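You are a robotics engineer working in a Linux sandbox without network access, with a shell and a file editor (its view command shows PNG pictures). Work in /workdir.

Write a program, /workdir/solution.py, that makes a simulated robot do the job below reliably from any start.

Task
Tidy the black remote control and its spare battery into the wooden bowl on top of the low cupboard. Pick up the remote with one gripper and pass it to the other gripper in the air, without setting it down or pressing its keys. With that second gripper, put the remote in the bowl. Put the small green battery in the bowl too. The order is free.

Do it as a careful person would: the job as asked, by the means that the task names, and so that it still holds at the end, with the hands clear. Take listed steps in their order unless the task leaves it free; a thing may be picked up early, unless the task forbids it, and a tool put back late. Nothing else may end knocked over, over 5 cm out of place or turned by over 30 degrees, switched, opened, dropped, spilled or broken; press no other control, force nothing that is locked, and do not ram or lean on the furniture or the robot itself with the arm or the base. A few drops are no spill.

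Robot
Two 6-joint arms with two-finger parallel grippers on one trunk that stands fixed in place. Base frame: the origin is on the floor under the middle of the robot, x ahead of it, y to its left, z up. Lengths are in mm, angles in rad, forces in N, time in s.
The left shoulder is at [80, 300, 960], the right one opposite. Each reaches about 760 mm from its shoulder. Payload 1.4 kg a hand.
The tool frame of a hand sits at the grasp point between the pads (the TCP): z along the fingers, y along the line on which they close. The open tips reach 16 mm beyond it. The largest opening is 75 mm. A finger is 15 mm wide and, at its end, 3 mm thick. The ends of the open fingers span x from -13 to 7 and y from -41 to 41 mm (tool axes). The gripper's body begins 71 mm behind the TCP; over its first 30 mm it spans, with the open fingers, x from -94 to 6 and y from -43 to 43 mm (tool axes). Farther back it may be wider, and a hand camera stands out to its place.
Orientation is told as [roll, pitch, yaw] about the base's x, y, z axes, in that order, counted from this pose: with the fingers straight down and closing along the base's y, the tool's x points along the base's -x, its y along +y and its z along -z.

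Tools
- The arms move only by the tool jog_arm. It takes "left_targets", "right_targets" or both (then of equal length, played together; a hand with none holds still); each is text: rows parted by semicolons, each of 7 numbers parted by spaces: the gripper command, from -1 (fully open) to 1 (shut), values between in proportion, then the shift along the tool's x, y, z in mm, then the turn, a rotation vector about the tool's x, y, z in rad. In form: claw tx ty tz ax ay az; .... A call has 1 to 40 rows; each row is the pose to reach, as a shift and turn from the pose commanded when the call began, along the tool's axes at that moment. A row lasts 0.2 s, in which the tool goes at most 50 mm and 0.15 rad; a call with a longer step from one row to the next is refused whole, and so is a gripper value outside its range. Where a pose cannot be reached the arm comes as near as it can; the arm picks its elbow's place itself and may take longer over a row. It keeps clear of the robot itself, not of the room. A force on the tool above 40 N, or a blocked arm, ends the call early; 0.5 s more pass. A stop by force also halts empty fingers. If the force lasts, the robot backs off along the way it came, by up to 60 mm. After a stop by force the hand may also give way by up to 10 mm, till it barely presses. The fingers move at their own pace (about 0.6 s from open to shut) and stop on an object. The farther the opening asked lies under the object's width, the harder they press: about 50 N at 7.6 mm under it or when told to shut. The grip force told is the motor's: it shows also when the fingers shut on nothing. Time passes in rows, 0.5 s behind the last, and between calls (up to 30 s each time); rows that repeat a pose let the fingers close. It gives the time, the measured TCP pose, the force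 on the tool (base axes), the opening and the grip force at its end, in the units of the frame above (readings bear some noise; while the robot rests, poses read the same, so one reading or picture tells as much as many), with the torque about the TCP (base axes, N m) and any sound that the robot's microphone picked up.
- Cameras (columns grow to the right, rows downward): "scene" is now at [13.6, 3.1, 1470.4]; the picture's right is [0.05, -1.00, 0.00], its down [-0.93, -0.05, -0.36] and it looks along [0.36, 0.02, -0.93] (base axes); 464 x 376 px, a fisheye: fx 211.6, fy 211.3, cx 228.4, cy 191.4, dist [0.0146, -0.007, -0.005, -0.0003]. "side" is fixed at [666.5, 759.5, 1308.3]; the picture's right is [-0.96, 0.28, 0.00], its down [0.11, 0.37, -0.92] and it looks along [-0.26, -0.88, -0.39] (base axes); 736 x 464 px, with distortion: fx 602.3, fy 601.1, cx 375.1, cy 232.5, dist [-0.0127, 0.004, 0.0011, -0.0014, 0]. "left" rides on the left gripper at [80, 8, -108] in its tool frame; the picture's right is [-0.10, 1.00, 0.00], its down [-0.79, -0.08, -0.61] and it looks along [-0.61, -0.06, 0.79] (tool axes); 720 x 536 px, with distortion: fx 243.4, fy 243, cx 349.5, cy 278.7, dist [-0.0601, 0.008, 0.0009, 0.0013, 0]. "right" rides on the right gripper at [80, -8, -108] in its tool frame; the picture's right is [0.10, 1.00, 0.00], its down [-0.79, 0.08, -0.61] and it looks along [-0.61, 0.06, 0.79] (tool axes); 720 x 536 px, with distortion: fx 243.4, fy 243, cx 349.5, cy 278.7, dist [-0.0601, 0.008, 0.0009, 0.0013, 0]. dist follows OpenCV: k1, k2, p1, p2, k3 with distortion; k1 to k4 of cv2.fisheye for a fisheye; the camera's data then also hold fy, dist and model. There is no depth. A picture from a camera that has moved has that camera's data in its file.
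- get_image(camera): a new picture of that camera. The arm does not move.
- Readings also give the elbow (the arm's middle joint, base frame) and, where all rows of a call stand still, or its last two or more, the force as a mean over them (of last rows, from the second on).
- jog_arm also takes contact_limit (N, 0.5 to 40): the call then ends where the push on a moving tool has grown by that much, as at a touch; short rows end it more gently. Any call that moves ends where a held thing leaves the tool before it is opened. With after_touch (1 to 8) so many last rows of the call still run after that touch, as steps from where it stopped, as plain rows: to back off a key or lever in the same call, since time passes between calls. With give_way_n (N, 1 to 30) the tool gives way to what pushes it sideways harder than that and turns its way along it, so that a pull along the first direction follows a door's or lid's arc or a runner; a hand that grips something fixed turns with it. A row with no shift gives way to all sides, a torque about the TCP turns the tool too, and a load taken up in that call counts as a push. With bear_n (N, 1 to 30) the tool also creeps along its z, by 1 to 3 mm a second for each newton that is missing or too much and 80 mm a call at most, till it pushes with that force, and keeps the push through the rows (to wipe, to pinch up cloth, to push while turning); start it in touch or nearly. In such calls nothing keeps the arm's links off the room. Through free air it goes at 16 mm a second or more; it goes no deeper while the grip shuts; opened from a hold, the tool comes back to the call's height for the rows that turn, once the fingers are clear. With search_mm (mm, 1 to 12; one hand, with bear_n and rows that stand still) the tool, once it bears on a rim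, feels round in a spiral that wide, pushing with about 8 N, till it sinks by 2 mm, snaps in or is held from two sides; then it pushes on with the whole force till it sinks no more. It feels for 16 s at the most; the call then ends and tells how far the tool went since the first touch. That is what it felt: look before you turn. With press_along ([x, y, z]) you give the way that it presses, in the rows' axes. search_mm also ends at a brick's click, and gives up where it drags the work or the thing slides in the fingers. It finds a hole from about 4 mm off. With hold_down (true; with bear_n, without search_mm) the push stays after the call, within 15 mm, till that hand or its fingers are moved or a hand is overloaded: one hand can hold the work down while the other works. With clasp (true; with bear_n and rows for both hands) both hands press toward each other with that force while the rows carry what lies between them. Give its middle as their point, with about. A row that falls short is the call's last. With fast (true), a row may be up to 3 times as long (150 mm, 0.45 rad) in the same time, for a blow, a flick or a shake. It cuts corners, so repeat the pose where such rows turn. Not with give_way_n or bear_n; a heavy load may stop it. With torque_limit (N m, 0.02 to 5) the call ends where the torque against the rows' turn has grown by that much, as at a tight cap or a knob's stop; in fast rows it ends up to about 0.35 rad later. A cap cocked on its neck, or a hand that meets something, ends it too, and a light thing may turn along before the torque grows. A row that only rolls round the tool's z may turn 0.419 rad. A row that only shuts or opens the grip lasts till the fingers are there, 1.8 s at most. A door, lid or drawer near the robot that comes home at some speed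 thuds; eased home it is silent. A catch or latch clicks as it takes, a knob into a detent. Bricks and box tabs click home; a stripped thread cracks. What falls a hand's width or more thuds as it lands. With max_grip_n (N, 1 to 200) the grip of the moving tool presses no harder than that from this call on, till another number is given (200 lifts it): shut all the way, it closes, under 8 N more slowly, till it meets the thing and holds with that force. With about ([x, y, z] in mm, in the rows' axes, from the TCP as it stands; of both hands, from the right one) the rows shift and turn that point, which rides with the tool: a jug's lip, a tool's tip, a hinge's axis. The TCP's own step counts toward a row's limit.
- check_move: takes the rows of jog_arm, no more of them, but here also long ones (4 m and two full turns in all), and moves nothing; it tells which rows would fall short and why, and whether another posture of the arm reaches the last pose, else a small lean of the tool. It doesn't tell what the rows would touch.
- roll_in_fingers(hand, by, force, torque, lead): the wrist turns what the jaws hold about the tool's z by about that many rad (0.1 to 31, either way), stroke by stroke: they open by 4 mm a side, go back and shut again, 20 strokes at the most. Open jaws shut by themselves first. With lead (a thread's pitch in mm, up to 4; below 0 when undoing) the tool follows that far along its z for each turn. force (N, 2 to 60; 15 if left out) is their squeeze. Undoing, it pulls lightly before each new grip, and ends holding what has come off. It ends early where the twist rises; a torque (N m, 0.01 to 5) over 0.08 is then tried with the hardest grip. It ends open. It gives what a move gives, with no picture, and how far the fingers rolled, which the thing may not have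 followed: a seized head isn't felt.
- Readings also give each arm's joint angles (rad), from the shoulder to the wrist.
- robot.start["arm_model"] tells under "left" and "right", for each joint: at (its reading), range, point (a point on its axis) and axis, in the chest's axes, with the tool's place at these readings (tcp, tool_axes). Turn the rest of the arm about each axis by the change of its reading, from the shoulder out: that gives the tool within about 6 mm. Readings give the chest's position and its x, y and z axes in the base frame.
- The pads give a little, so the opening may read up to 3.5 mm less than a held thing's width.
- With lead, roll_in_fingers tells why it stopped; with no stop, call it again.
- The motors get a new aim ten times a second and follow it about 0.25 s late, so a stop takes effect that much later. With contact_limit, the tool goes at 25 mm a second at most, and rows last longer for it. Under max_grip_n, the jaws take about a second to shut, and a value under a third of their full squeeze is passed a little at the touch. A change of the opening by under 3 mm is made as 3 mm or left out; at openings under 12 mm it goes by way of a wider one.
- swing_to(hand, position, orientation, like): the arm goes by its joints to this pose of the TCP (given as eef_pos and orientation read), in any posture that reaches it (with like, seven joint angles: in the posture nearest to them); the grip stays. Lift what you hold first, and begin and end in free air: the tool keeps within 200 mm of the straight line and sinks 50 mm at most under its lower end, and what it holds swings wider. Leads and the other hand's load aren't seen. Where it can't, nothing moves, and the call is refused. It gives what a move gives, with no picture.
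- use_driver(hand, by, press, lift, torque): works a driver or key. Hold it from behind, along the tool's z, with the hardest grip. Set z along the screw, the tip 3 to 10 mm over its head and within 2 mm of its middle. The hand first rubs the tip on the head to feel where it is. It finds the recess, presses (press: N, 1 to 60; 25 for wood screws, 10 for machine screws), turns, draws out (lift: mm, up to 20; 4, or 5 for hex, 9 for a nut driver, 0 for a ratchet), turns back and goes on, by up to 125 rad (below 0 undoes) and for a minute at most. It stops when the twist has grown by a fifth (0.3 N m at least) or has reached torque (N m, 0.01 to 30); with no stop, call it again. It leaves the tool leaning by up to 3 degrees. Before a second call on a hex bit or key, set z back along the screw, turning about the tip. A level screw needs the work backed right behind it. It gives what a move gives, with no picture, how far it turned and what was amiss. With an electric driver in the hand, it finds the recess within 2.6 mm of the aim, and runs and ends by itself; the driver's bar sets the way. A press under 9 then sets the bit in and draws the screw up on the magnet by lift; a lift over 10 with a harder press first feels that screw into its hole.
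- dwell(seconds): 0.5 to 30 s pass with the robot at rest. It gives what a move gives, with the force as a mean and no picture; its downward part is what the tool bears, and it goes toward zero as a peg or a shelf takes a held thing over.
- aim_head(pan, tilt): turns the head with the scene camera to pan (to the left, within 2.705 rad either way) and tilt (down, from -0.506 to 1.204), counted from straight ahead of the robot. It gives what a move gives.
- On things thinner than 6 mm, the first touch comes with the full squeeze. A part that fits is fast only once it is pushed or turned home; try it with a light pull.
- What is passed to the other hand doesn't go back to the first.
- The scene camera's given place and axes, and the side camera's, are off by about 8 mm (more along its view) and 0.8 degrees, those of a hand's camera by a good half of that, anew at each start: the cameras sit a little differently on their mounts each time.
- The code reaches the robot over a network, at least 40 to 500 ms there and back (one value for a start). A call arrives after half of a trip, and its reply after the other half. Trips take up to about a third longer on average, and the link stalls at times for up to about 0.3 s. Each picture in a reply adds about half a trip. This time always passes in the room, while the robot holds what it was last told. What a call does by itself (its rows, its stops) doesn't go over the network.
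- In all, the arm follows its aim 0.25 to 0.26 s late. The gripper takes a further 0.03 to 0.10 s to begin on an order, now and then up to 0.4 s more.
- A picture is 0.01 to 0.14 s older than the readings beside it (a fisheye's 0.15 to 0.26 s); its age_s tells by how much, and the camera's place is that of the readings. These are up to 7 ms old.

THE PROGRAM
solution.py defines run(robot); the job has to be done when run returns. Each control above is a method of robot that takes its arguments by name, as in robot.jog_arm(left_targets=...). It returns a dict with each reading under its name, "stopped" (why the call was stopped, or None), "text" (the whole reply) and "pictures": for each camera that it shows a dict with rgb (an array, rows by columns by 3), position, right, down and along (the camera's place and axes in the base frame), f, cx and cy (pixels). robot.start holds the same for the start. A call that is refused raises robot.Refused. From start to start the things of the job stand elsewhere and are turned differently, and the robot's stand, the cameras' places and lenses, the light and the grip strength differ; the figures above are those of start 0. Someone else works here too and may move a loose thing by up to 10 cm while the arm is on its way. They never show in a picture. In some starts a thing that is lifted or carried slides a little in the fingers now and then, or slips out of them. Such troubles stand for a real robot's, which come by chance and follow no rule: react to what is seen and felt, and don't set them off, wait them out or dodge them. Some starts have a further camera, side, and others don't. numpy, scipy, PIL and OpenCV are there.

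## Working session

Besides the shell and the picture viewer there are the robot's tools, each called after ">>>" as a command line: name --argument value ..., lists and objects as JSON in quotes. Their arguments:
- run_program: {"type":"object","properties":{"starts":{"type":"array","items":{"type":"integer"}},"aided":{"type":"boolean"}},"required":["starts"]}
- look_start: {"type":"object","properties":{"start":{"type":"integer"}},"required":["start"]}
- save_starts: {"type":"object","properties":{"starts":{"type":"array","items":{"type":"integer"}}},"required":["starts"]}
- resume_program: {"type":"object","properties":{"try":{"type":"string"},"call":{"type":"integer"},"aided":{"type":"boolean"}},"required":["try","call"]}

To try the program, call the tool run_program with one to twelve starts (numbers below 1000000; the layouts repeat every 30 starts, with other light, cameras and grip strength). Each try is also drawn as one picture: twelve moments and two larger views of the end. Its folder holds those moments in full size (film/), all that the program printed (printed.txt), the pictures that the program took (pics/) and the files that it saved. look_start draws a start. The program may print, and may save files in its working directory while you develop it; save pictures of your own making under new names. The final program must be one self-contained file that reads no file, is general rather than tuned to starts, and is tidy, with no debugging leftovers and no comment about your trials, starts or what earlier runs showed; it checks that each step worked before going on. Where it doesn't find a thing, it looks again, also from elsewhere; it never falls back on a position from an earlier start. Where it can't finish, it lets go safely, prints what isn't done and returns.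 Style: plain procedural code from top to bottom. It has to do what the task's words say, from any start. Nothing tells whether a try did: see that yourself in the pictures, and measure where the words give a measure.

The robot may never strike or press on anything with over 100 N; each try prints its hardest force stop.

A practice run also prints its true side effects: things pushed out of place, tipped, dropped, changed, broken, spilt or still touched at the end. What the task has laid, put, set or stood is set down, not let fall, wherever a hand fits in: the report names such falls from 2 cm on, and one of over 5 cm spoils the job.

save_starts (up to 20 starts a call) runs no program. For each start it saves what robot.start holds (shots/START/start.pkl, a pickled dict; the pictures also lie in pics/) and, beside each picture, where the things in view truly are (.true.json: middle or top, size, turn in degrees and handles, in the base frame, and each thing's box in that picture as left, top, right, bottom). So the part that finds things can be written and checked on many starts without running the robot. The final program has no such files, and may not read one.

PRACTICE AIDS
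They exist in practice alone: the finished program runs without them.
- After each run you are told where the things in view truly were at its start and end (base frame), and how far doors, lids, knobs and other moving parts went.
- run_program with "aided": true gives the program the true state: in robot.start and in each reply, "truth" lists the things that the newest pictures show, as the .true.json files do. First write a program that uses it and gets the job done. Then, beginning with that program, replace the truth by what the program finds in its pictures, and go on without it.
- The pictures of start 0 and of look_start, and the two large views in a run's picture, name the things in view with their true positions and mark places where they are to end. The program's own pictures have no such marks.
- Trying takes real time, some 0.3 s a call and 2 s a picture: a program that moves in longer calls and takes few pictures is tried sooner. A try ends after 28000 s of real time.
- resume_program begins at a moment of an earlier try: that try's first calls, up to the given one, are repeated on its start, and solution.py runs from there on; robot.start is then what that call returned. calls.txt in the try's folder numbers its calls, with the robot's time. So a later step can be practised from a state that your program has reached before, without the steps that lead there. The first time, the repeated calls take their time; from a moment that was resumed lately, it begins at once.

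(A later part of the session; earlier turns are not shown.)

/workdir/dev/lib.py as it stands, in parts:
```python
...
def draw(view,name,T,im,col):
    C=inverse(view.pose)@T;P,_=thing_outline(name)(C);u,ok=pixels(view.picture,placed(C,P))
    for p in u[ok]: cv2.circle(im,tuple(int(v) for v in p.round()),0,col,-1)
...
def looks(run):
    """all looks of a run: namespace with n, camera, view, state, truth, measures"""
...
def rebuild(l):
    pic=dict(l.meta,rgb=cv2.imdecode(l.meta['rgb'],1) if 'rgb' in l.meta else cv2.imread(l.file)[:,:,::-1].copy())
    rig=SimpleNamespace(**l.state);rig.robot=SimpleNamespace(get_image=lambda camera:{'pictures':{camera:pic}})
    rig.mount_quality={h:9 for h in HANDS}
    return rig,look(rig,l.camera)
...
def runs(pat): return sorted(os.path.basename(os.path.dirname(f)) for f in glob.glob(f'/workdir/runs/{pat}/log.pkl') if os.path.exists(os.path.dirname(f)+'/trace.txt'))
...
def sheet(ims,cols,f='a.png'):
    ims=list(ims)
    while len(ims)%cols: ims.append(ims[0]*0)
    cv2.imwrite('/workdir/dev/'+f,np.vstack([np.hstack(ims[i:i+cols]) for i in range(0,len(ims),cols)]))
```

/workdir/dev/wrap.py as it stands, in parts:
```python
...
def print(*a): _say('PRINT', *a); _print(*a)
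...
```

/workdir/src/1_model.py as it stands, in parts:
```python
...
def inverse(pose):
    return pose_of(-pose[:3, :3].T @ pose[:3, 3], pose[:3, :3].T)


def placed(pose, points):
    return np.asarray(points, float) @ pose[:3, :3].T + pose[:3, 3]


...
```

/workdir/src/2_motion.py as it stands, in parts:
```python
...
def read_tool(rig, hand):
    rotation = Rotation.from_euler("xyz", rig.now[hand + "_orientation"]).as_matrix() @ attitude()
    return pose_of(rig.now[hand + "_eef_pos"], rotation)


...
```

>>> run_program --starts '[103,106,95,90,107,110,111,113]' --aided true

```text
start 103: the program ran to its end; ended at 131 s after 67 calls; force stops 0; side effects: none; picture: runs/016_start103/film.png
truly, at the start (base frame, mm): remote control middle [543.0, -184.0, 809.0], turned -10.0 degrees; wooden salad bowl middle [443.0, 226.0, 855.0], turned -86.0 degrees; rechargeable battery middle [544.0, 26.0, 807.0], turned -2.0 degrees; remote control volume down key middle [537.0, -219.0, 820.0], slid to -0.0 (shut 0.0, open 2.0); remote control volume up key middle [543.0, -186.0, 820.0], slid to -0.0 (shut 0.0, open 2.0); remote control channel key middle [549.0, -153.0, 820.0], slid to -0.0 (shut 0.0, open 2.0); left games cupboard drawer middle [493.0, 325.0, 671.0], slid to 0.0 (shut 0.0, open 300.0); remote control power key middle [555.0, -119.0, 820.0], slid to -0.0 (shut 0.0, open 2.0); slate coaster middle [633.0, 351.0, 809.0], turned -93.0 degrees; slate coaster middle [632.0, 354.0, 803.0], turned -90.0 degrees; right games cupboard drawer middle [493.0, -125.0, 671.0], slid to 0.0 (shut 0.0, open 300.0); film disc middle [685.0, 463.0, 801.0], turned -180.0 degrees
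truly, at the end (base frame, mm): remote control middle [440.0, 226.0, 883.0], turned 137.0 degrees; wooden salad bowl middle [443.0, 226.0, 855.0], turned -86.0 degrees; rechargeable battery middle [441.0, 231.0, 815.0], turned -10.0 degrees; remote control volume down key middle [467.0, 252.0, 891.0], slid to -0.0 (shut 0.0, open 2.0); remote control volume up key middle [444.0, 227.0, 894.0], slid to -0.0 (shut 0.0, open 2.0); remote control channel key middle [421.0, 202.0, 897.0], slid to -0.0 (shut 0.0, open 2.0); remote control power key middle [398.0, 177.0, 900.0], slid to -0.0 (shut 0.0, open 2.0); left games cupboard drawer middle [493.0, 325.0, 671.0], slid to 0.0 (shut 0.0, open 300.0); slate coaster middle [633.0, 351.0, 809.0], turned -93.0 degrees; slate coaster middle [632.0, 354.0, 803.0], turned -90.0 degrees; film disc middle [685.0, 463.0, 801.0], turned -180.0 degrees
truly, parts that move: remote control volume down key slides from 0 (shut) to 2 (open) mm: -0 at the start, -0 to -0 on the way, -0 at the end; remote control volume up key slides from 0 (shut) to 2 (open) mm: -0 at the start, -0 to -0 on the way, -0 at the end; remote control channel key slides from 0 (shut) to 2 (open) mm: -0 at the start, -0 to -0 on the way, -0 at the end; left games cupboard drawer slides from 0 (shut) to 300 (open) mm: 0 at the start, 0 to 0 on the way, 0 at the end; remote control power key slides from 0 (shut) to 2 (open) mm: -0 at the start, -0 to -0 on the way, -0 at the end; right games cupboard drawer slides from 0 (shut) to 300 (open) mm: 0 at the start, 0 to 0 on the way, 0 at the end; lounge blind slat 29 turns from -75 (shut) to 75 (open) degrees: -22 at the start, -22 to -22 on the way, -22 at the end; lounge blind slat 28 turns from -75 (shut) to 75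 (open) degrees: -22 at the start, -22 to -22 on the way, -22 at the end
The remote is in the bowl.
The battery is in the bowl.

start 106: the program ran to its end; ended at 209 s after 134 calls; force stops 0; side effects: none; picture: runs/016_start106/film.png
truly, at the start (base frame, mm): remote control middle [399.0, -132.0, 809.0], turned -155.0 degrees; wooden salad bowl middle [502.0, 199.0, 855.0], turned 173.0 degrees; rechargeable battery middle [532.0, 12.0, 807.0], turned -57.0 degrees; remote control power key middle [426.0, -192.0, 820.0], slid to -0.0 (shut 0.0, open 2.0); remote control channel key middle [412.0, -161.0, 820.0], slid to -0.0 (shut 0.0, open 2.0); remote control volume up key middle [398.0, -130.0, 820.0], slid to -0.0 (shut 0.0, open 2.0); remote control volume down key middle [384.0, -99.0, 820.0], slid to -0.0 (shut 0.0, open 2.0); left games cupboard drawer middle [493.0, 325.0, 671.0], slid to 0.0 (shut 0.0, open 300.0); right games cupboard drawer middle [493.0, -125.0, 671.0], slid to 0.0 (shut 0.0, open 300.0); slate coaster middle [598.0, 398.0, 809.0], turned -93.0 degrees; film disc middle [651.0, 511.0, 801.0], turned -180.0 degrees
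truly, at the end (base frame, mm): remote control middle [502.0, 195.0, 882.0], turned -30.0 degrees; wooden salad bowl middle [502.0, 199.0, 855.0], turned 173.0 degrees; rechargeable battery middle [498.0, 210.0, 815.0], turned 22.0 degrees; remote control power key middle [535.0, 253.0, 886.0], slid to -0.0 (shut 0.0, open 2.0); remote control channel key middle [518.0, 224.0, 890.0], slid to -0.0 (shut 0.0, open 2.0); remote control volume up key middle [501.0, 195.0, 894.0], slid to -0.0 (shut 0.0, open 2.0); remote control volume down key middle [484.0, 165.0, 898.0], slid to -0.0 (shut 0.0, open 2.0); slate coaster middle [598.0, 398.0, 809.0], turned -93.0 degrees; left games cupboard drawer middle [493.0, 325.0, 671.0], slid to 0.0 (shut 0.0, open 300.0); film disc middle [651.0, 511.0, 801.0], turned -180.0 degrees
truly, parts that move: remote control power key slides from 0 (shut) to 2 (open) mm: -0 at the start, -0 to -0 on the way, -0 at the end; remote control channel key slides from 0 (shut) to 2 (open) mm: -0 at the start, -0 to -0 on the way, -0 at the end; remote control volume up key slides from 0 (shut) to 2 (open) mm: -0 at the start, -0 to -0 on the way, -0 at the end; remote control volume down key slides from 0 (shut) to 2 (open) mm: -0 at the start, -0 to -0 on the way, -0 at the end; left games cupboard drawer slides from 0 (shut) to 300 (open) mm: 0 at the start, 0 to 0 on the way, 0 at the end; right games cupboard drawer slides from 0 (shut) to 300 (open) mm: 0 at the start, 0 to 0 on the way, 0 at the end; lounge blind slat 29 turns from -75 (shut) to 75 (open) degrees: -22 at the start, -22 to -22 on the way, -22 at the end; lounge blind slat 28 turns from -75 (shut) to 75 (open) degrees: -22 at the start, -22 to -22 on the way, -22 at the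 end
Setback: stopped in row 1 (right hand): the held thing left the tool; the commanded pose is now the measured one
Setback: stopped in row 4 (right hand): the held thing left the tool; the commanded pose is now the measured one
Setback: stopped in row 4 (right hand): the held thing left the tool; the commanded pose is now the measured one
The remote is in the bowl.
The battery is in the bowl.

start 95: the program ran to its end; ended at 200 s after 100 calls; force stops 0; side effects: none; picture: runs/016_start95/film.png
truly, at the start (base frame, mm): remote control middle [438.0, -325.0, 809.0], turned -35.0 degrees; wooden salad bowl middle [437.0, 85.0, 855.0], turned 72.0 degrees; rechargeable battery middle [468.0, -94.0, 807.0], turned 160.0 degrees; remote control volume up key middle [437.0, -327.0, 820.0], slid to -0.0 (shut 0.0, open 2.0); remote control volume down key middle [418.0, -355.0, 820.0], slid to -0.0 (shut 0.0, open 2.0); remote control channel key middle [456.0, -299.0, 820.0], slid to -0.0 (shut 0.0, open 2.0); remote control power key middle [475.0, -271.0, 820.0], slid to -0.0 (shut 0.0, open 2.0); slate coaster middle [583.0, 292.0, 809.0], turned -93.0 degrees; slate coaster middle [582.0, 295.0, 803.0], turned -90.0 degrees; left games cupboard drawer middle [443.0, 275.0, 671.0], slid to 0.0 (shut 0.0, open 300.0); right games cupboard drawer middle [443.0, -175.0, 671.0], slid to 0.0 (shut 0.0, open 300.0); film disc middle [635.0, 404.0, 801.0], turned -180.0 degrees
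truly, at the end (base frame, mm): remote control middle [518.0, 32.0, 883.0], turned 58.0 degrees; wooden salad bowl middle [521.0, 32.0, 855.0], turned 72.0 degrees; rechargeable battery middle [522.0, 51.0, 815.0], turned 163.0 degrees; slate coaster middle [583.0, 292.0, 809.0], turned -93.0 degrees; slate coaster middle [582.0, 295.0, 803.0], turned -90.0 degrees; left games cupboard drawer middle [443.0, 275.0, 671.0], slid to 0.0 (shut 0.0, open 300.0); film disc middle [635.0, 404.0, 801.0], turned -180.0 degrees; remote control power key middle [463.0, 66.0, 899.0], slid to -0.0 (shut 0.0, open 2.0); remote control channel key middle [492.0, 48.0, 897.0], slid to -0.0 (shut 0.0, open 2.0); right games cupboard drawer middle [443.0, -175.0, 671.0], slid to 0.0 (shut 0.0, open 300.0); remote control volume up key middle [521.0, 30.0, 894.0], slid to -0.0 (shut 0.0, open 2.0)
truly, parts that move: remote control volume up key slides from 0 (shut) to 2 (open) mm: -0 at the start, -0 to -0 on the way, -0 at the end; remote control volume down key slides from 0 (shut) to 2 (open) mm: -0 at the start, -0 to -0 on the way, -0 at the end; remote control channel key slides from 0 (shut) to 2 (open) mm: -0 at the start, -0 to -0 on the way, -0 at the end; remote control power key slides from 0 (shut) to 2 (open) mm: -0 at the start, -0 to -0 on the way, -0 at the end; left games cupboard drawer slides from 0 (shut) to 300 (open) mm: 0 at the start, 0 to 0 on the way, 0 at the end; right games cupboard drawer slides from 0 (shut) to 300 (open) mm: 0 at the start, 0 to 0 on the way, 0 at the end; lounge blind slat 29 turns from -75 (shut) to 75 (open) degrees: -22 at the start, -22 to -22 on the way, -22 at the end; lounge blind slat 28 turns from -75 (shut) to 75 (open)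 degrees: -22 at the start, -22 to -22 on the way, -22 at the end
The remote is in the bowl.
The battery is in the bowl.

start 90: the program ran to its end; ended at 117 s after 70 calls; force stops 0; side effects: none; picture: runs/016_start90/film.png
truly, at the start (base frame, mm): remote control middle [694.0, -181.0, 809.0], turned 87.0 degrees; wooden salad bowl middle [475.0, 160.0, 855.0], turned 97.0 degrees; rechargeable battery middle [560.0, -36.0, 807.0], turned 94.0 degrees; remote control power key middle [628.0, -177.0, 820.0], slid to -0.0 (shut 0.0, open 2.0); left games cupboard drawer middle [493.0, 325.0, 671.0], slid to 0.0 (shut 0.0, open 300.0); right games cupboard drawer middle [493.0, -125.0, 671.0], slid to 0.0 (shut 0.0, open 300.0); remote control channel key middle [662.0, -179.0, 820.0], slid to -0.0 (shut 0.0, open 2.0); remote control volume up key middle [696.0, -181.0, 820.0], slid to -0.0 (shut 0.0, open 2.0); remote control volume down key middle [730.0, -183.0, 820.0], slid to -0.0 (shut 0.0, open 2.0); slate coaster middle [682.0, 398.0, 809.0], turned -93.0 degrees; slate coaster middle [681.0, 401.0, 803.0], turned -90.0 degrees
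truly, at the end (base frame, mm): remote control middle [474.0, 163.0, 881.0], turned -163.0 degrees; wooden salad bowl middle [475.0, 160.0, 855.0], turned 97.0 degrees; rechargeable battery middle [463.0, 155.0, 815.0], turned 103.0 degrees; remote control volume down key middle [464.0, 196.0, 897.0], slid to -0.0 (shut 0.0, open 2.0); remote control volume up key middle [474.0, 164.0, 893.0], slid to -0.0 (shut 0.0, open 2.0); remote control channel key middle [484.0, 132.0, 889.0], slid to -0.0 (shut 0.0, open 2.0); remote control power key middle [494.0, 99.0, 885.0], slid to -0.0 (shut 0.0, open 2.0); left games cupboard drawer middle [493.0, 325.0, 671.0], slid to 0.0 (shut 0.0, open 300.0); slate coaster middle [682.0, 398.0, 809.0], turned -93.0 degrees
truly, parts that move: remote control power key slides from 0 (shut) to 2 (open) mm: -0 at the start, -0 to -0 on the way, -0 at the end; left games cupboard drawer slides from 0 (shut) to 300 (open) mm: 0 at the start, 0 to 0 on the way, 0 at the end; right games cupboard drawer slides from 0 (shut) to 300 (open) mm: 0 at the start, 0 to 0 on the way, 0 at the end; remote control channel key slides from 0 (shut) to 2 (open) mm: -0 at the start, -0 to -0 on the way, -0 at the end; remote control volume up key slides from 0 (shut) to 2 (open) mm: -0 at the start, -0 to -0 on the way, -0 at the end; remote control volume down key slides from 0 (shut) to 2 (open) mm: -0 at the start, -0 to -0 on the way, -0 at the end; lounge blind slat 29 turns from -75 (shut) to 75 (open) degrees: -22 at the start, -22 to -22 on the way, -22 at the end; lounge blind slat 28 turns from -75 (shut) to 75 (open) degrees: -22 at the start, -22 to -22 on the way, -22 at the end
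The remote is in the bowl.
The battery is in the bowl.

start 107: the program ran to its end; ended at 143 s after 68 calls; force stops 0; side effects: none; picture: runs/016_start107/film.png
truly, at the start (base frame, mm): remote control middle [521.0, -279.0, 809.0], turned -166.0 degrees; wooden salad bowl middle [520.0, 211.0, 855.0], turned -89.0 degrees; rechargeable battery middle [497.0, 7.0, 807.0], turned -126.0 degrees; remote control volume up key middle [521.0, -277.0, 820.0], slid to -0.0 (shut 0.0, open 2.0); remote control volume down key middle [513.0, -244.0, 820.0], slid to -0.0 (shut 0.0, open 2.0); remote control channel key middle [529.0, -310.0, 820.0], slid to -0.0 (shut 0.0, open 2.0); remote control power key middle [537.0, -343.0, 820.0], slid to -0.0 (shut 0.0, open 2.0); left games cupboard drawer middle [493.0, 325.0, 671.0], slid to 0.0 (shut 0.0, open 300.0); right games cupboard drawer middle [493.0, -125.0, 671.0], slid to 0.0 (shut 0.0, open 300.0); slate coaster middle [594.0, 398.0, 809.0], turned -93.0 degrees; slate coaster middle [593.0, 401.0, 803.0], turned -90.0 degrees
truly, at the end (base frame, mm): remote control middle [516.0, 208.0, 882.0], turned 142.0 degrees; wooden salad bowl middle [520.0, 211.0, 855.0], turned -88.0 degrees; rechargeable battery middle [496.0, 228.0, 815.0], turned 153.0 degrees; remote control volume up key middle [519.0, 211.0, 893.0], slid to -0.0 (shut 0.0, open 2.0); remote control channel key middle [498.0, 185.0, 899.0], slid to -0.0 (shut 0.0, open 2.0); remote control volume down key middle [539.0, 237.0, 887.0], slid to -0.0 (shut 0.0, open 2.0); remote control power key middle [478.0, 158.0, 905.0], slid to -0.0 (shut 0.0, open 2.0); slate coaster middle [594.0, 398.0, 809.0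], turned -93.0 degrees; left games cupboard drawer middle [493.0, 325.0, 671.0], slid to 0.0 (shut 0.0, open 300.0); film disc middle [646.0, 511.0, 801.0], turned -180.0 degrees
truly, parts that move: remote control volume up key slides from 0 (shut) to 2 (open) mm: -0 at the start, -0 to -0 on the way, -0 at the end; remote control volume down key slides from 0 (shut) to 2 (open) mm: -0 at the start, -0 to -0 on the way, -0 at the end; remote control channel key slides from 0 (shut) to 2 (open) mm: -0 at the start, -0 to -0 on the way, -0 at the end; remote control power key slides from 0 (shut) to 2 (open) mm: -0 at the start, -0 to -0 on the way, -0 at the end; left games cupboard drawer slides from 0 (shut) to 300 (open) mm: 0 at the start, 0 to 0 on the way, 0 at the end; right games cupboard drawer slides from 0 (shut) to 300 (open) mm: 0 at the start, 0 to 0 on the way, 0 at the end; lounge blind slat 29 turns from -75 (shut) to 75 (open) degrees: -22 at the start, -22 to -22 on the way, -22 at the end; lounge blind slat 28 turns from -75 (shut) to 75 (open) degrees: -22 at the start, -22 to -22 on the way, -22 at the end
The remote is in the bowl.
The battery is in the bowl.

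start 110: the program ran to its end; ended at 126 s after 84 calls; force stops 0; side effects: none; picture: runs/016_start110/film.png
truly, at the start (base frame, mm): remote control middle [621.0, -167.0, 809.0], turned 169.0 degrees; wooden salad bowl middle [503.0, 238.0, 855.0], turned 22.0 degrees; rechargeable battery middle [455.0, 1.0, 807.0], turned -89.0 degrees; remote control power key middle [608.0, -232.0, 820.0], slid to -0.0 (shut 0.0, open 2.0); remote control channel key middle [615.0, -198.0, 820.0], slid to -0.0 (shut 0.0, open 2.0); remote control volume up key middle [621.0, -165.0, 820.0], slid to -0.0 (shut 0.0, open 2.0); remote control volume down key middle [628.0, -132.0, 820.0], slid to -0.0 (shut 0.0, open 2.0); left games cupboard drawer middle [493.0, 375.0, 671.0], slid to 0.0 (shut 0.0, open 300.0); right games cupboard drawer middle [493.0, -75.0, 671.0], slid to 0.0 (shut 0.0, open 300.0); slate coaster middle [676.0, 448.0, 809.0], turned -93.0 degrees; slate coaster middle [675.0, 451.0, 803.0], turned -90.0 degrees
truly, at the end (base frame, mm): remote control middle [502.0, 236.0, 883.0], turned -33.0 degrees; wooden salad bowl middle [503.0, 238.0, 855.0], turned 22.0 degrees; rechargeable battery middle [501.0, 227.0, 815.0], turned -51.0 degrees; remote control volume up key middle [501.0, 235.0, 894.0], slid to -0.0 (shut 0.0, open 2.0); remote control channel key middle [520.0, 264.0, 892.0], slid to -0.0 (shut 0.0, open 2.0); remote control volume down key middle [483.0, 207.0, 897.0], slid to -0.0 (shut 0.0, open 2.0); remote control power key middle [539.0, 292.0, 889.0], slid to -0.0 (shut 0.0, open 2.0); left games cupboard drawer middle [493.0, 375.0, 671.0], slid to 0.0 (shut 0.0, open 300.0); slate coaster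 middle [676.0, 448.0, 809.0], turned -93.0 degrees
truly, parts that move: remote control power key slides from 0 (shut) to 2 (open) mm: -0 at the start, -0 to -0 on the way, -0 at the end; remote control channel key slides from 0 (shut) to 2 (open) mm: -0 at the start, -0 to -0 on the way, -0 at the end; remote control volume up key slides from 0 (shut) to 2 (open) mm: -0 at the start, -0 to -0 on the way, -0 at the end; remote control volume down key slides from 0 (shut) to 2 (open) mm: -0 at the start, -0 to -0 on the way, -0 at the end; left games cupboard drawer slides from 0 (shut) to 300 (open) mm: 0 at the start, 0 to 0 on the way, 0 at the end; right games cupboard drawer slides from 0 (shut) to 300 (open) mm: 0 at the start, 0 to 0 on the way, 0 at the end; lounge blind slat 29 turns from -75 (shut) to 75 (open) degrees: -22 at the start, -22 to -22 on the way, -22 at the end; lounge blind slat 28 turns from -75 (shut) to 75 (open) degrees: -22 at the start, -22 to -22 on the way, -22 at the end
The remote is in the bowl.
The battery is in the bowl.

start 111: the program ran to its end; ended at 210 s after 140 calls; force stops 0; side effects: aa cell on the floor; salad bowl was pushed out of place; remote is still touched; salad bowl is still touched; picture: runs/016_start111/film.png
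truly, at the start (base frame, mm): remote control middle [524.0, -180.0, 809.0], turned -148.0 degrees; wooden salad bowl middle [413.0, 263.0, 855.0], turned 180.0 degrees; rechargeable battery middle [383.0, 75.0, 807.0], turned -77.0 degrees; remote control channel key middle [541.0, -207.0, 820.0], slid to -0.0 (shut 0.0, open 2.0); remote control power key middle [559.0, -236.0, 820.0], slid to -0.0 (shut 0.0, open 2.0); remote control volume up key middle [523.0, -178.0, 820.0], slid to -0.0 (shut 0.0, open 2.0); slate coaster middle [541.0, 398.0, 809.0], turned -93.0 degrees; slate coaster middle [540.0, 401.0, 803.0], turned -90.0 degrees; remote control volume down key middle [505.0, -149.0, 820.0], slid to -0.0 (shut 0.0, open 2.0); left games cupboard drawer middle [443.0, 325.0, 671.0], slid to 0.0 (shut 0.0, open 300.0); right games cupboard drawer middle [443.0, -125.0, 671.0], slid to 0.0 (shut 0.0, open 300.0); film disc middle [593.0, 511.0, 801.0], turned -180.0 degrees
truly, at the end (base frame, mm): remote control middle [220.0, 321.0, 844.0], turned 129.0 degrees; wooden salad bowl middle [281.0, 347.0, 849.0], turned -154.0 degrees; rechargeable battery middle [-186.0, 226.0, 7.0], turned 176.0 degrees; remote control volume down key middle [249.0, 344.0, 842.0], slid to -0.0 (shut 0.0, open 2.0); remote control volume up key middle [224.0, 325.0, 854.0], slid to -0.0 (shut 0.0, open 2.0); remote control channel key middle [199.0, 306.0, 867.0], slid to -0.0 (shut 0.0, open 2.0); remote control power key middle [174.0, 287.0, 879.0], slid to -0.0 (shut 0.0, open 2.0); slate coaster middle [541.0, 398.0, 809.0], turned -93.0 degrees; slate coaster middle [540.0, 401.0, 803.0], turned -90.0 degrees; left games cupboard drawer middle [443.0, 325.0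, 671.0], slid to 0.0 (shut 0.0, open 300.0); film disc middle [593.0, 511.0, 801.0], turned -180.0 degrees; right games cupboard drawer middle [443.0, -125.0, 671.0], slid to 0.0 (shut 0.0, open 300.0)
truly, parts that move: remote control channel key slides from 0 (shut) to 2 (open) mm: -0 at the start, -0 to -0 on the way, -0 at the end; remote control power key slides from 0 (shut) to 2 (open) mm: -0 at the start, -0 to -0 on the way, -0 at the end; remote control volume up key slides from 0 (shut) to 2 (open) mm: -0 at the start, -0 to -0 on the way, -0 at the end; remote control volume down key slides from 0 (shut) to 2 (open) mm: -0 at the start, -0 to -0 on the way, -0 at the end; left games cupboard drawer slides from 0 (shut) to 300 (open) mm: 0 at the start, 0 to 0 on the way, 0 at the end; right games cupboard drawer slides from 0 (shut) to 300 (open) mm: 0 at the start, 0 to 0 on the way, 0 at the end; lounge blind slat 29 turns from -75 (shut) to 75 (open) degrees: -22 at the start, -22 to -22 on the way, -22 at the end; lounge blind slat 28 turns from -75 (shut) to 75 (open) degrees: -22 at the start, -22 to -22 on the way, -22 at the end
Setback: the bowl is not where it was
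Setback: the left arm fell short
Setback: the remote is not where it was
Setback: the remote is not where it was
Setback: the remote is not where it was
Setback: the remote is not where it was
Setback: the remote is not where it was
Not done: the remote is not in the bowl.
The battery is in the bowl.

start 113: the program ran to its end; ended at 153 s after 85 calls; force stops 0; side effects: none; picture: runs/016_start113/film.png
truly, at the start (base frame, mm): remote control middle [660.0, -236.0, 809.0], turned 142.0 degrees; wooden salad bowl middle [517.0, 377.0, 855.0], turned -80.0 degrees; rechargeable battery middle [496.0, 21.0, 807.0], turned -63.0 degrees; remote control power key middle [619.0, -288.0, 820.0], slid to -0.0 (shut 0.0, open 2.0); remote control channel key middle [640.0, -261.0, 820.0], slid to -0.0 (shut 0.0, open 2.0); remote control volume up key middle [661.0, -234.0, 820.0], slid to -0.0 (shut 0.0, open 2.0); remote control volume down key middle [682.0, -208.0, 820.0], slid to -0.0 (shut 0.0, open 2.0); left games cupboard drawer middle [543.0, 375.0, 671.0], slid to 0.0 (shut 0.0, open 300.0); right games cupboard drawer middle [543.0, -75.0, 671.0], slid to 0.0 (shut 0.0, open 300.0); slate coaster middle [711.0, 448.0, 809.0], turned -93.0 degrees; slate coaster middle [710.0, 451.0, 803.0], turned -90.0 degrees
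truly, at the end (base frame, mm): remote control middle [515.0, 378.0, 882.0], turned -122.0 degrees; wooden salad bowl middle [517.0, 377.0, 855.0], turned -80.0 degrees; rechargeable battery middle [497.0, 376.0, 815.0], turned 131.0 degrees; remote control volume down key middle [486.0, 398.0, 897.0], slid to -0.0 (shut 0.0, open 2.0); remote control volume up key middle [514.0, 379.0, 894.0], slid to -0.0 (shut 0.0, open 2.0); remote control channel key middle [543.0, 361.0, 890.0], slid to -0.0 (shut 0.0, open 2.0); remote control power key middle [571.0, 343.0, 887.0], slid to -0.0 (shut 0.0, open 2.0); left games cupboard drawer middle [543.0, 375.0, 671.0], slid to 0.0 (shut 0.0, open 300.0); slate coaster middle [711.0, 448.0, 809.0], turned -93.0 degrees; slate coaster middle [710.0, 451.0, 803.0], turned -90.0 degrees
truly, parts that move: remote control power key slides from 0 (shut) to 2 (open) mm: -0 at the start, -0 to -0 on the way, -0 at the end; remote control channel key slides from 0 (shut) to 2 (open) mm: -0 at the start, -0 to -0 on the way, -0 at the end; remote control volume up key slides from 0 (shut) to 2 (open) mm: -0 at the start, -0 to -0 on the way, -0 at the end; remote control volume down key slides from 0 (shut) to 2 (open) mm: -0 at the start, -0 to -0 on the way, -0 at the end; left games cupboard drawer slides from 0 (shut) to 300 (open) mm: 0 at the start, 0 to 0 on the way, 0 at the end; right games cupboard drawer slides from 0 (shut) to 300 (open) mm: 0 at the start, 0 to 0 on the way, 0 at the end
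Setback: stopped in row 5 (right hand): the held thing left the tool; the commanded pose is now the measured one
The remote is in the bowl.
The battery is in the bowl.
```

```bash
cd /workdir && awk '/LAY_IN_BOWL left battery/{f=1} f' runs/016_start111/trace.txt | grep -v "open\|measure remote" | head -48 | cut -c1-150
```

```text
#25 32s LAY_IN_BOWL left battery
#26 38s     move left (422 251 955 y99 p-7.6 r0.9) err [0.4 0.7 0.5] 0.5deg F [-2.4  0.  -2.1] gap 12.5
#27 38s   measure bowl (411 262 911 y0 p2.4 r1.2) found 0.94 true [413, 263, 855] y270 t0
#27 38s   measure bowl (411 262 911 y0 p2.4 r1.2) found 0.94 true [413, 263, 855] y270 t0
#28 41s     move left (407 252 831 y99 p-8.6 r3.4) err [-1.   0.3 -0.9] 0.3deg F [-0.7  0.1  1.2] gap 12.5
#28 41s LET_GO left
#30 45s     move left (405 252 970 y99 p-8.9 r4.7) err [-0.7 -0.3 -2. ] 0.7deg F [-5.   1.3 -3.8] gap 29.6
#32 46s   measure bowl (410 261 911 y0 p2.7 r0.9) found 0.99 true [413, 263, 855] y270 t0
#32 46s   measure bowl (410 261 911 y0 p2.7 r0.9) found 0.99 true [413, 263, 855] y270 t0
#32 46s   in_bowl battery True true [409, 254, 815] y102 t9
#32 46s WITHDRAW
#33 50s     move left (310 401 991 y20 p-7.9 r0.0) err [-0.2  1.3  0.8] 0.1deg F [3.  0.9 2.5] gap 75.1
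#33 50s FETCH right remote
#35 53s     move right (448 -192 1001 y15 p-10.1 r0.1) err [-2.5  2.1  1. ] 0.2deg F [-10.2  -3.1  -5.5] gap 75.1
#36 53s PICK right remote
#38 57s     move right (478 -87 892 y-52 p-38.6 r-3.7) err [ 2.8  3.1 -0.6] 0.8deg F [-8.9 -8.  -2.2] gap 75.1
#41 60s     move right (480 -112 846 y-54 p-38.3 r-1.1) err [ 0.3 -1.8 -1.8] 0.4deg F [7.  6.3 0.2] gap 75.1
#43 61s     move right (487 -121 819 y-54 p-38.5 r-1.6) err [-0.9 -0.1  0.2] 0.4deg F [1.2 2.8 3.6] gap 74.8
#44 63s     move right (487 -120 818 y-54 p-38.9 r-1.4) err [-0.9  0.2 11.1] 0.3deg F [0.1 1.7 7.8] gap 74.8
#46 66s     move right (477 -106 858 y-54 p-39.1 r-1.6) err [-2.7 -0.8 -6.3] 0.8deg F [ 1.5 -0.3 -3.7] gap 47.6
#46 66s PASS_REMOTE
#49 77s     move right (472 -61 901 y93 p-37.4 r1.2) err [-2.4 -3.  -5.5] 1.7deg F [1.5 1.7 1.7] gap 47.3
#51 82s     move left (460 87 968 y-86 p-26.1 r-1.3) err [-2.2 -0.4  0.9] 0.6deg F [-4.7  2.  -2. ] gap 75.1
#53 84s     move left (462 62 888 y-87 p-38.1 r-5.6) err [-1.7  1.5 -3.3] 0.4deg F [-7.6  1.8 -1.7] gap 75.1
#55 86s     move left (464 51 845 y-88 p-35.8 r-5.0) err [-4.7  7.2 -0.5] 2.5deg F [-1.7  3.2  2.5] gap 75.1
#58 90s     move right (475 -79 957 y94 p-37.7 r0.6) err [-0.2 -0.4  0.2] 0.3deg F [-7.4 -0.8 -3.2] gap 75.1
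#59 94s     move right (308 -399 990 y-20 p-7.5 r-0.1) err [-2.4  1.2 -0.2] 0.5deg F [ 2.7 -0.2  0.8] gap 75.1
#59 94s LAY_IN_BOWL left remote
#60 102s     move left (388 202 967 y58 p-18.5 r-0.2) err [1.2 0.4 0.6] 0.6deg F [ 6.6 -4.   2.3] gap 46.7
#61 102s LAY_IN_BOWL left remote
#62 108s     move left (369 273 985 y-24 p-24.8 r-1.6) err [ 13.7 -13.9  15.7] 6.1deg F [ 2.3 -2.8  8.2] gap 46.7
#64 108s   measure bowl (342 271 911 y-3 p-28.1 r13.3) found 0.65 true [353, 293, 874] y213 t49
#64 108s   measure bowl (434 254 907 y-0 p0.3 r7.4) found 0.29 true [353, 293, 874] y213 t49
#64 108s LAY_IN_BOWL left remote
#65 113s     move left (284 220 974 y43 p-18.0 r-0.7) err [-5.3 -1.6  5.2] 1.0deg F [-0.9 -1.   8.7] gap 46.7
#67 113s   measure bowl (297 257 910 y0 p5.0 r8.9) found 0.26 true [282, 286, 865] y236 t71
#67 113s   measure bowl (360 259 918 y-3 p-28.4 r12.1) found 0.05 true [282, 286, 865] y236 t71
#67 113s PRINT Setback: the bowl is not where it was
#67 113s RECOVER
#68 115s     move right (306 -398 990 y-20 p-7.1 r0.0) err [-0.6  1.2 -0.4] 0.3deg F [-2.2  0.8 -1.9] gap 75.1
#69 116s     move left (275 221 978 y42 p-16.5 r1.0) err [-8.9  1.3 -2.3] 2.2deg F [-2.5  1.8 -4.1] gap 46.7
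#70 119s     move left (312 402 989 y20 p-8.3 r0.3) err [ 2.4  1.7 -1.2] 0.4deg F [-2.4 -1.  -3. ] gap 46.7
#73 121s   measure bowl (257 339 910 y-0 p-0.0 r0.0) found 0.44 true [281, 347, 849] y-64 t34
#73 121s LAY_IN_BOWL left remote
#74 124s     move left (175 331 981 y-0 p-13.1 r-7.7) err [-4.  -0.3 -0.8] 0.3deg F [ 2.1 -0.7  0.3] gap 46.7
#76 124s   measure bowl (254 344 899 y0 p-17.3 r-0.2) found 0.52 true [281, 347, 849] y-65 t34
#77 127s TEXT left hand out of reach, approached as far as the arm can: row 8 (row 8: the arm would meet the robot's body; short by 12.0 mm and 0.0 ra
#77 127s PRINT Setback: the left arm fell short
```

View /workdir/runs/016_start111/film.png

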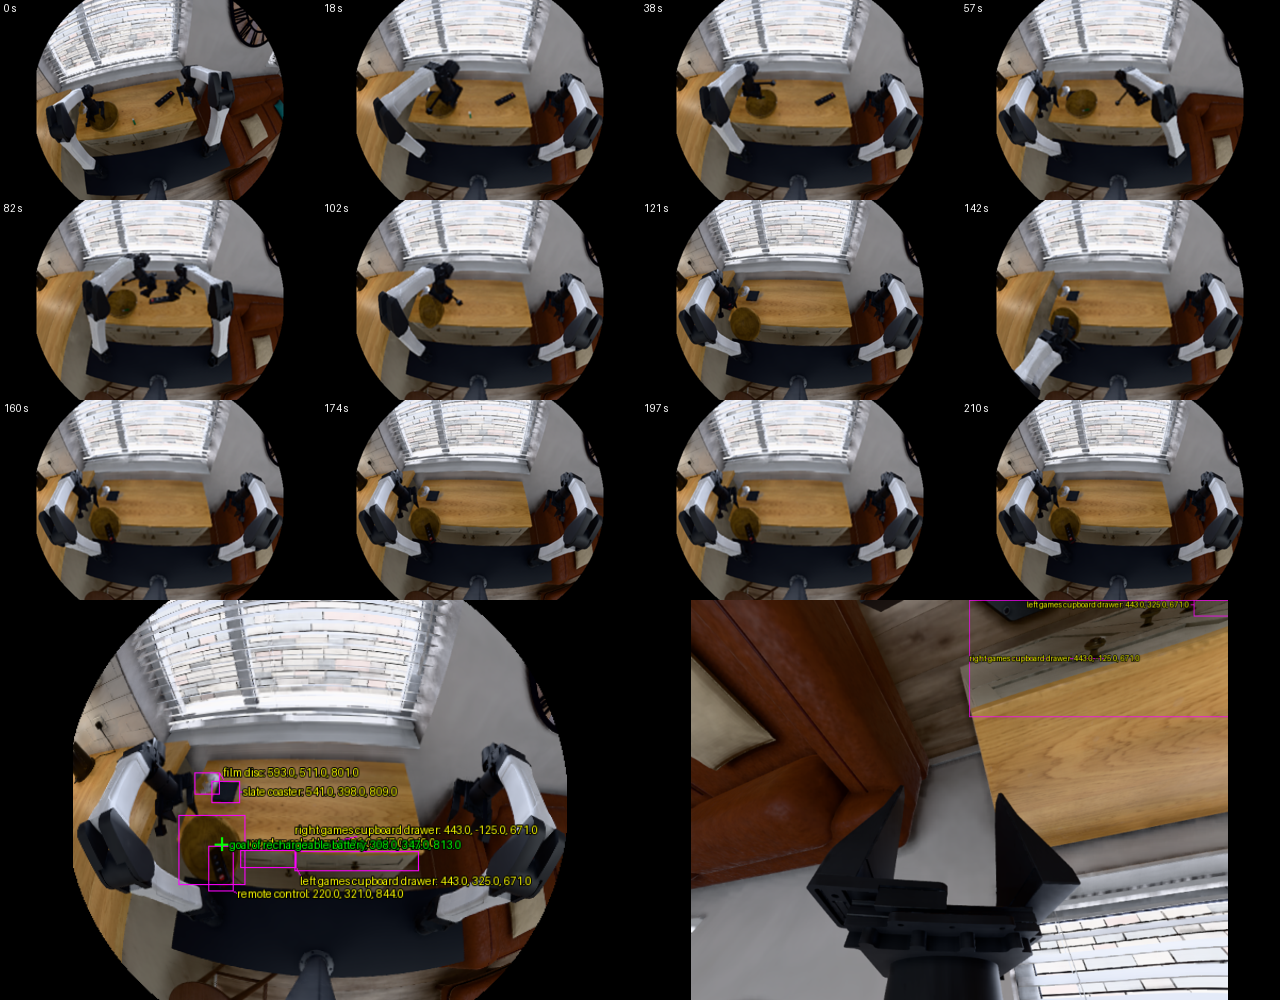

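```bash
cd /workdir && awk '/PASS_REMOTE/{f=1} f' runs/016_start111/trace.txt | grep "measure remote" | head -7 | cut -c1-150; cd dev; cat > t48.py <<'E'
from lib import *
ims=[]
for l in looks('016_start111'):
    if 47<=l.n<=63 and l.measures and l.measures[0][0]=='remote':
        rig,v=rebuild(l); im=v.picture['rgb'][:,:,::-1].copy(); im=(255*(im/255)**0.6).astype(np.uint8)
        _,g,p,f,_=l.measures[0]
        draw(v,'remote',g,im,(0,255,0)); draw(v,'remote',p,im,(255,0,255))
        ims.append(cv2.resize(im[60:480,120:580],(460,420)))
        print(l.n,{k:np.round(x['centre']) for k,x in l.truth.items() if 'power' in k or 'down' in k or k=='bowl'}, l.truth['bowl']['tilt'])
sheet(ims,3)
E
python t48.py
```

```text
#47 66s   measure remote (519 -167 848 y124 p0.2 r1.3) found 0.53 true [515, -169, 847] y-59 t1
#52 82s   measure remote (463 -7 867 y-90 p-13.6 r-4.4) found 0.96 true [465, -4, 876] y91 t14
#54 84s   measure remote (467 -12 856 y-91 p-12.7 r-2.9) found 0.53 true [465, -4, 875] y91 t14
#61 102s   measure remote (425 261 961 y60 p12.0 r-0.4) found 0.56 true [418, 253, 979] y240 t6
#63 108s   measure remote (434 243 987 y-23 p7.0 r-1.1) found 0.38 true [424, 247, 1004] y157 t2
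#66 113s   measure remote (339 267 975 y42 p9.8 r-0.0) found 0.68 true [327, 259, 981] y224 t11
#75 124s   measure remote (246 327 975 y-5 p17.1 r-8.0) found 0.70 true [236, 332, 982] y179 t18
47 {'bowl': array([413., 263., 855.]), 'remote control power key': array([ 548., -226.,  859.]), 'remote control volume down key': array([ 496., -138.,  859.])} 0
52 {'bowl': array([413., 263., 855.]), 'remote control power key': array([464.,  63., 871.]), 'remote control volume down key': array([468., -36., 895.])} 0
54 {'bowl': array([413., 263., 855.]), 'remote control power key': array([464.,  63., 871.]), 'remote control volume down key': array([468., -36., 895.])} 0
61 {'bowl': array([368., 318., 874.]), 'remote control power key': array([385., 197., 995.]), 'remote control volume down key': array([436., 285., 987.])} 49
63 {'bowl': array([353., 293., 874.]), 'remote control power key': array([ 364.,  273., 1016.]), 'remote control volume down key': array([ 457.,  233., 1015.])} 49
```

View /workdir/dev/a.png

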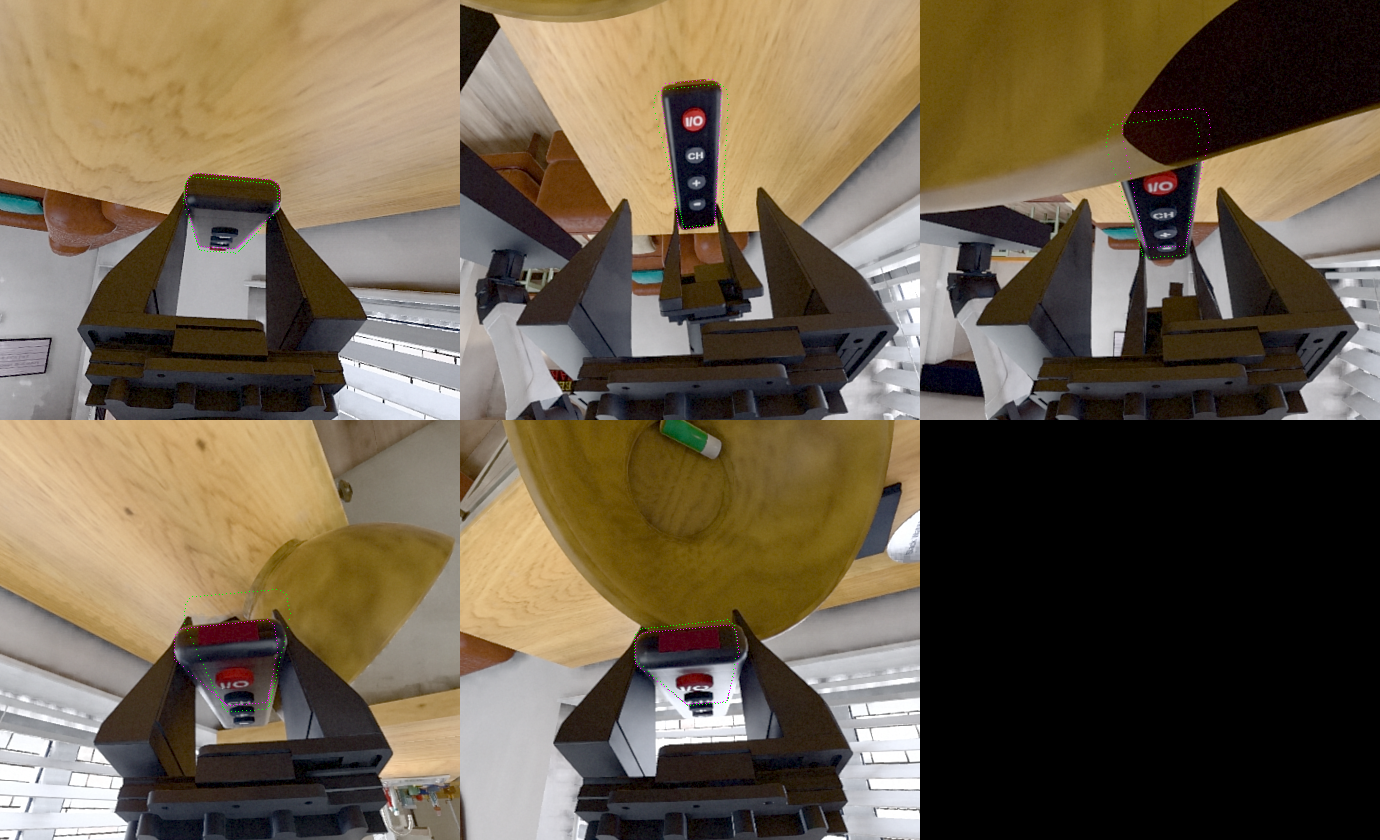

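```bash
cd /workdir/dev && cat > t49.py <<'E'
from lib import *
import re
for run in runs('01[12356]*'):
    ls=looks(run); tr=open(f'/workdir/runs/{run}/trace.txt').read()
    stops=[(int(a),int(b)) for a,b in re.findall(r'#(\d+) \d+s STOPPED stopped in row (\d+) \(right hand\): the held',tr)]
    for i,l in enumerate(ls):
        rig=SimpleNamespace(**l.state)
        if l.camera=='right' and rig.held['right']=='remote' and l.measures:
            tool=read_tool(rig,'right'); p=l.measures[0][2]; pin=placed(inverse(p)@tool,[0,0,15])
            nxt=ls[i+1] if i+1<len(ls) else None
            droop=nxt.truth['remote']['tilt'] if nxt and nxt.camera=='left' and nxt.state['held']['right'] else None
            slip=[s for s in stops if l.n<s[0]<=l.n+3]
            a=np.degrees(np.arcsin(-tool[2,0])); roll=np.degrees(np.arcsin(tool[2,1]))
            print(run[:3],run[9:],'F%.0f gap%.1f'%(rig.now['right_grasp_force'],rig.now['right_finger_gap']),'tip x%.0f z%.0f'%(abs(pin[0]),pin[2]),'t%.0f r%.0f'%(a,roll),'tilt',l.truth['remote']['tilt'],'>',droop,'SLIP%s'%slip if slip else '',end=' | ')
E
python t49.py | fold -w 4000
```

```text
011 10 F51 gap47.5 tip x63 z-1 t38 r0 tilt 1 > 2  | 011 2 F0 gap48.3 tip x61 z46 t34 r4 tilt 0 > None SLIP[(57, 1)] | 011 2 F51 gap47.7 tip x67 z-0 t34 r4 tilt 0 > 6  | 011 26 F51 gap47.6 tip x59 z-1 t39 r-3 tilt 1 > 4  | 011 27 F59 gap47.4 tip x63 z-2 t41 r1 tilt 0 > 8  | 011 29 F51 gap47.6 tip x59 z-2 t39 r2 tilt 1 > 3  | 011 9 F54 gap47.2 tip x63 z-1 t41 r-1 tilt 1 > 3  | 012 36 F52 gap47.5 tip x62 z-0 t39 r3 tilt 2 > 2  | 012 37 F51 gap47.9 tip x70 z-1 t32 r-1 tilt 1 > 2  | 012 38 F57 gap47.5 tip x62 z-2 t38 r-1 tilt 2 > 5  | 012 43 F60 gap47.4 tip x62 z-1 t41 r-1 tilt 1 > 3  | 012 44 F59 gap48.2 tip x66 z0 t35 r3 tilt 1 > 3  | 012 46 F59 gap47.7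 tip x71 z-2 t34 r-3 tilt 1 > 5  | 012 47 F55 gap47.5 tip x69 z1 t35 r0 tilt 0 > 3  | 012 48 F51 gap47.7 tip x65 z-1 t39 r-1 tilt 1 > 9  | 012 49 F53 gap47.5 tip x61 z-1 t40 r2 tilt 1 > 2  | 012 50 F60 gap48.0 tip x62 z1 t40 r-2 tilt 1 > 1  | 012 51 F60 gap47.5 tip x67 z-1 t37 r-1 tilt 1 > 5  | 013 2 F0 gap48.3 tip x66 z-26 t33 r4 tilt 0 > None SLIP[(66, 1)] | 013 2 F51 gap47.5 tip x65 z-1 t32 r1 tilt 0 > 1  | 013 34 F49 gap47.4 tip x65 z-0 t41 r1 tilt 2 > 2  | 013 42 F52 gap47.5 tip x62 z-1 t39 r-1 tilt 2 > 1  | 013 48 F51 gap47.8 tip x63 z-1 t39 r-1 tilt 1 > 4  | 013 49 F53 gap47.5 tip x64 z-1 t39 r2 tilt 1 > 2  | 013 52 F52 gap47.6 tip x62 z-2 t39 r-2 tilt 1 > 3  | 013 53 F53 gap47.7 tip x63 z-1 t40 r1 tilt 1 > 3  | 013 54 F57 gap47.5 tip x54 z-2 t36 r1 tilt 2 > 5  | 013 55 F59 gap47.5 tip x62 z-2 t39 r0 tilt 2 > 4  | 013 58 F58 gap47.7 tip x64 z-1 t33 r2 tilt 0 > 2  | 015 101 F53 gap47.4 tip x63 z-1 t40 r3 tilt 1 > 3  | 015 103 F59 gap47.5 tip x64 z-1 t41 r-0 tilt 1 > 5  | 015 104 F59 gap47.5 tip x61 z-2 t37 r5 tilt 1 > 5  | 015 105 F58 gap47.6 tip x64 z-1 t38 r-0 tilt 0 > 1  | 015 106 F59 gap48.5 tip x68 z1 t33 r-1 tilt 0 > None  | 015 90 F50 gap47.6 tip x62 z-1 t39 r2 tilt 2 > 4  | 015 91 F52 gap47.4 tip x58 z-2 t39 r-1 tilt 2 > 3  | 015 93 F51 gap47.4 tip x65 z-1 t39 r-3 tilt 2 > None SLIP[(45, 40)] | 015 93 F51 gap47.4 tip x66 z-1 t37 r3 tilt 1 > None SLIP[(68, 4)] | 015 93 F51 gap47.4 tip x63 z-2 t37 r3 tilt 1 > 1  | 015 95 F56 gap47.5 tip x63 z-0 t39 r-3 tilt 1 > 4  | 015 96 F52 gap47.5 tip x59 z-2 t42 r3 tilt 1 > 4  | 015 97 F51 gap47.8 tip x63 z-0 t33 r-1 tilt 1 > 4  | 015 98 F56 gap47.6 tip x59 z-1 t39 r-1 tilt 2 > 6  | 016 103 F59 gap47.5 tip x68 z1 t41 r-0 tilt 1 > 6  | 016 106 F0 gap49.0 tip x53 z39 t33 r-1 tilt 0 > None SLIP[(48, 1)] | 016 106 F59 gap47.5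 tip x70 z-0 t34 r-4 tilt 0 > None SLIP[(92, 4)] | 016 106 F59 gap47.5 tip x66 z-1 t39 r-5 tilt 0 > 5  | 016 107 F56 gap47.5 tip x66 z-1 t35 r-0 tilt 0 > 4  | 016 110 F59 gap47.5 tip x63 z-1 t39 r1 tilt 2 > 1  | 016 111 F60 gap47.6 tip x65 z-1 t39 r-1 tilt 1 > 14  | 016 113 F53 gap47.6 tip x65 z-2 t40 r1 tilt 1 > 7  | 016 90 F50 gap47.6 tip x60 z-3 t40 r2 tilt 2 > 4  | 016 95 F56 gap47.5 tip x63 z-0 t38 r-3 tilt 1 > 6  | 
```

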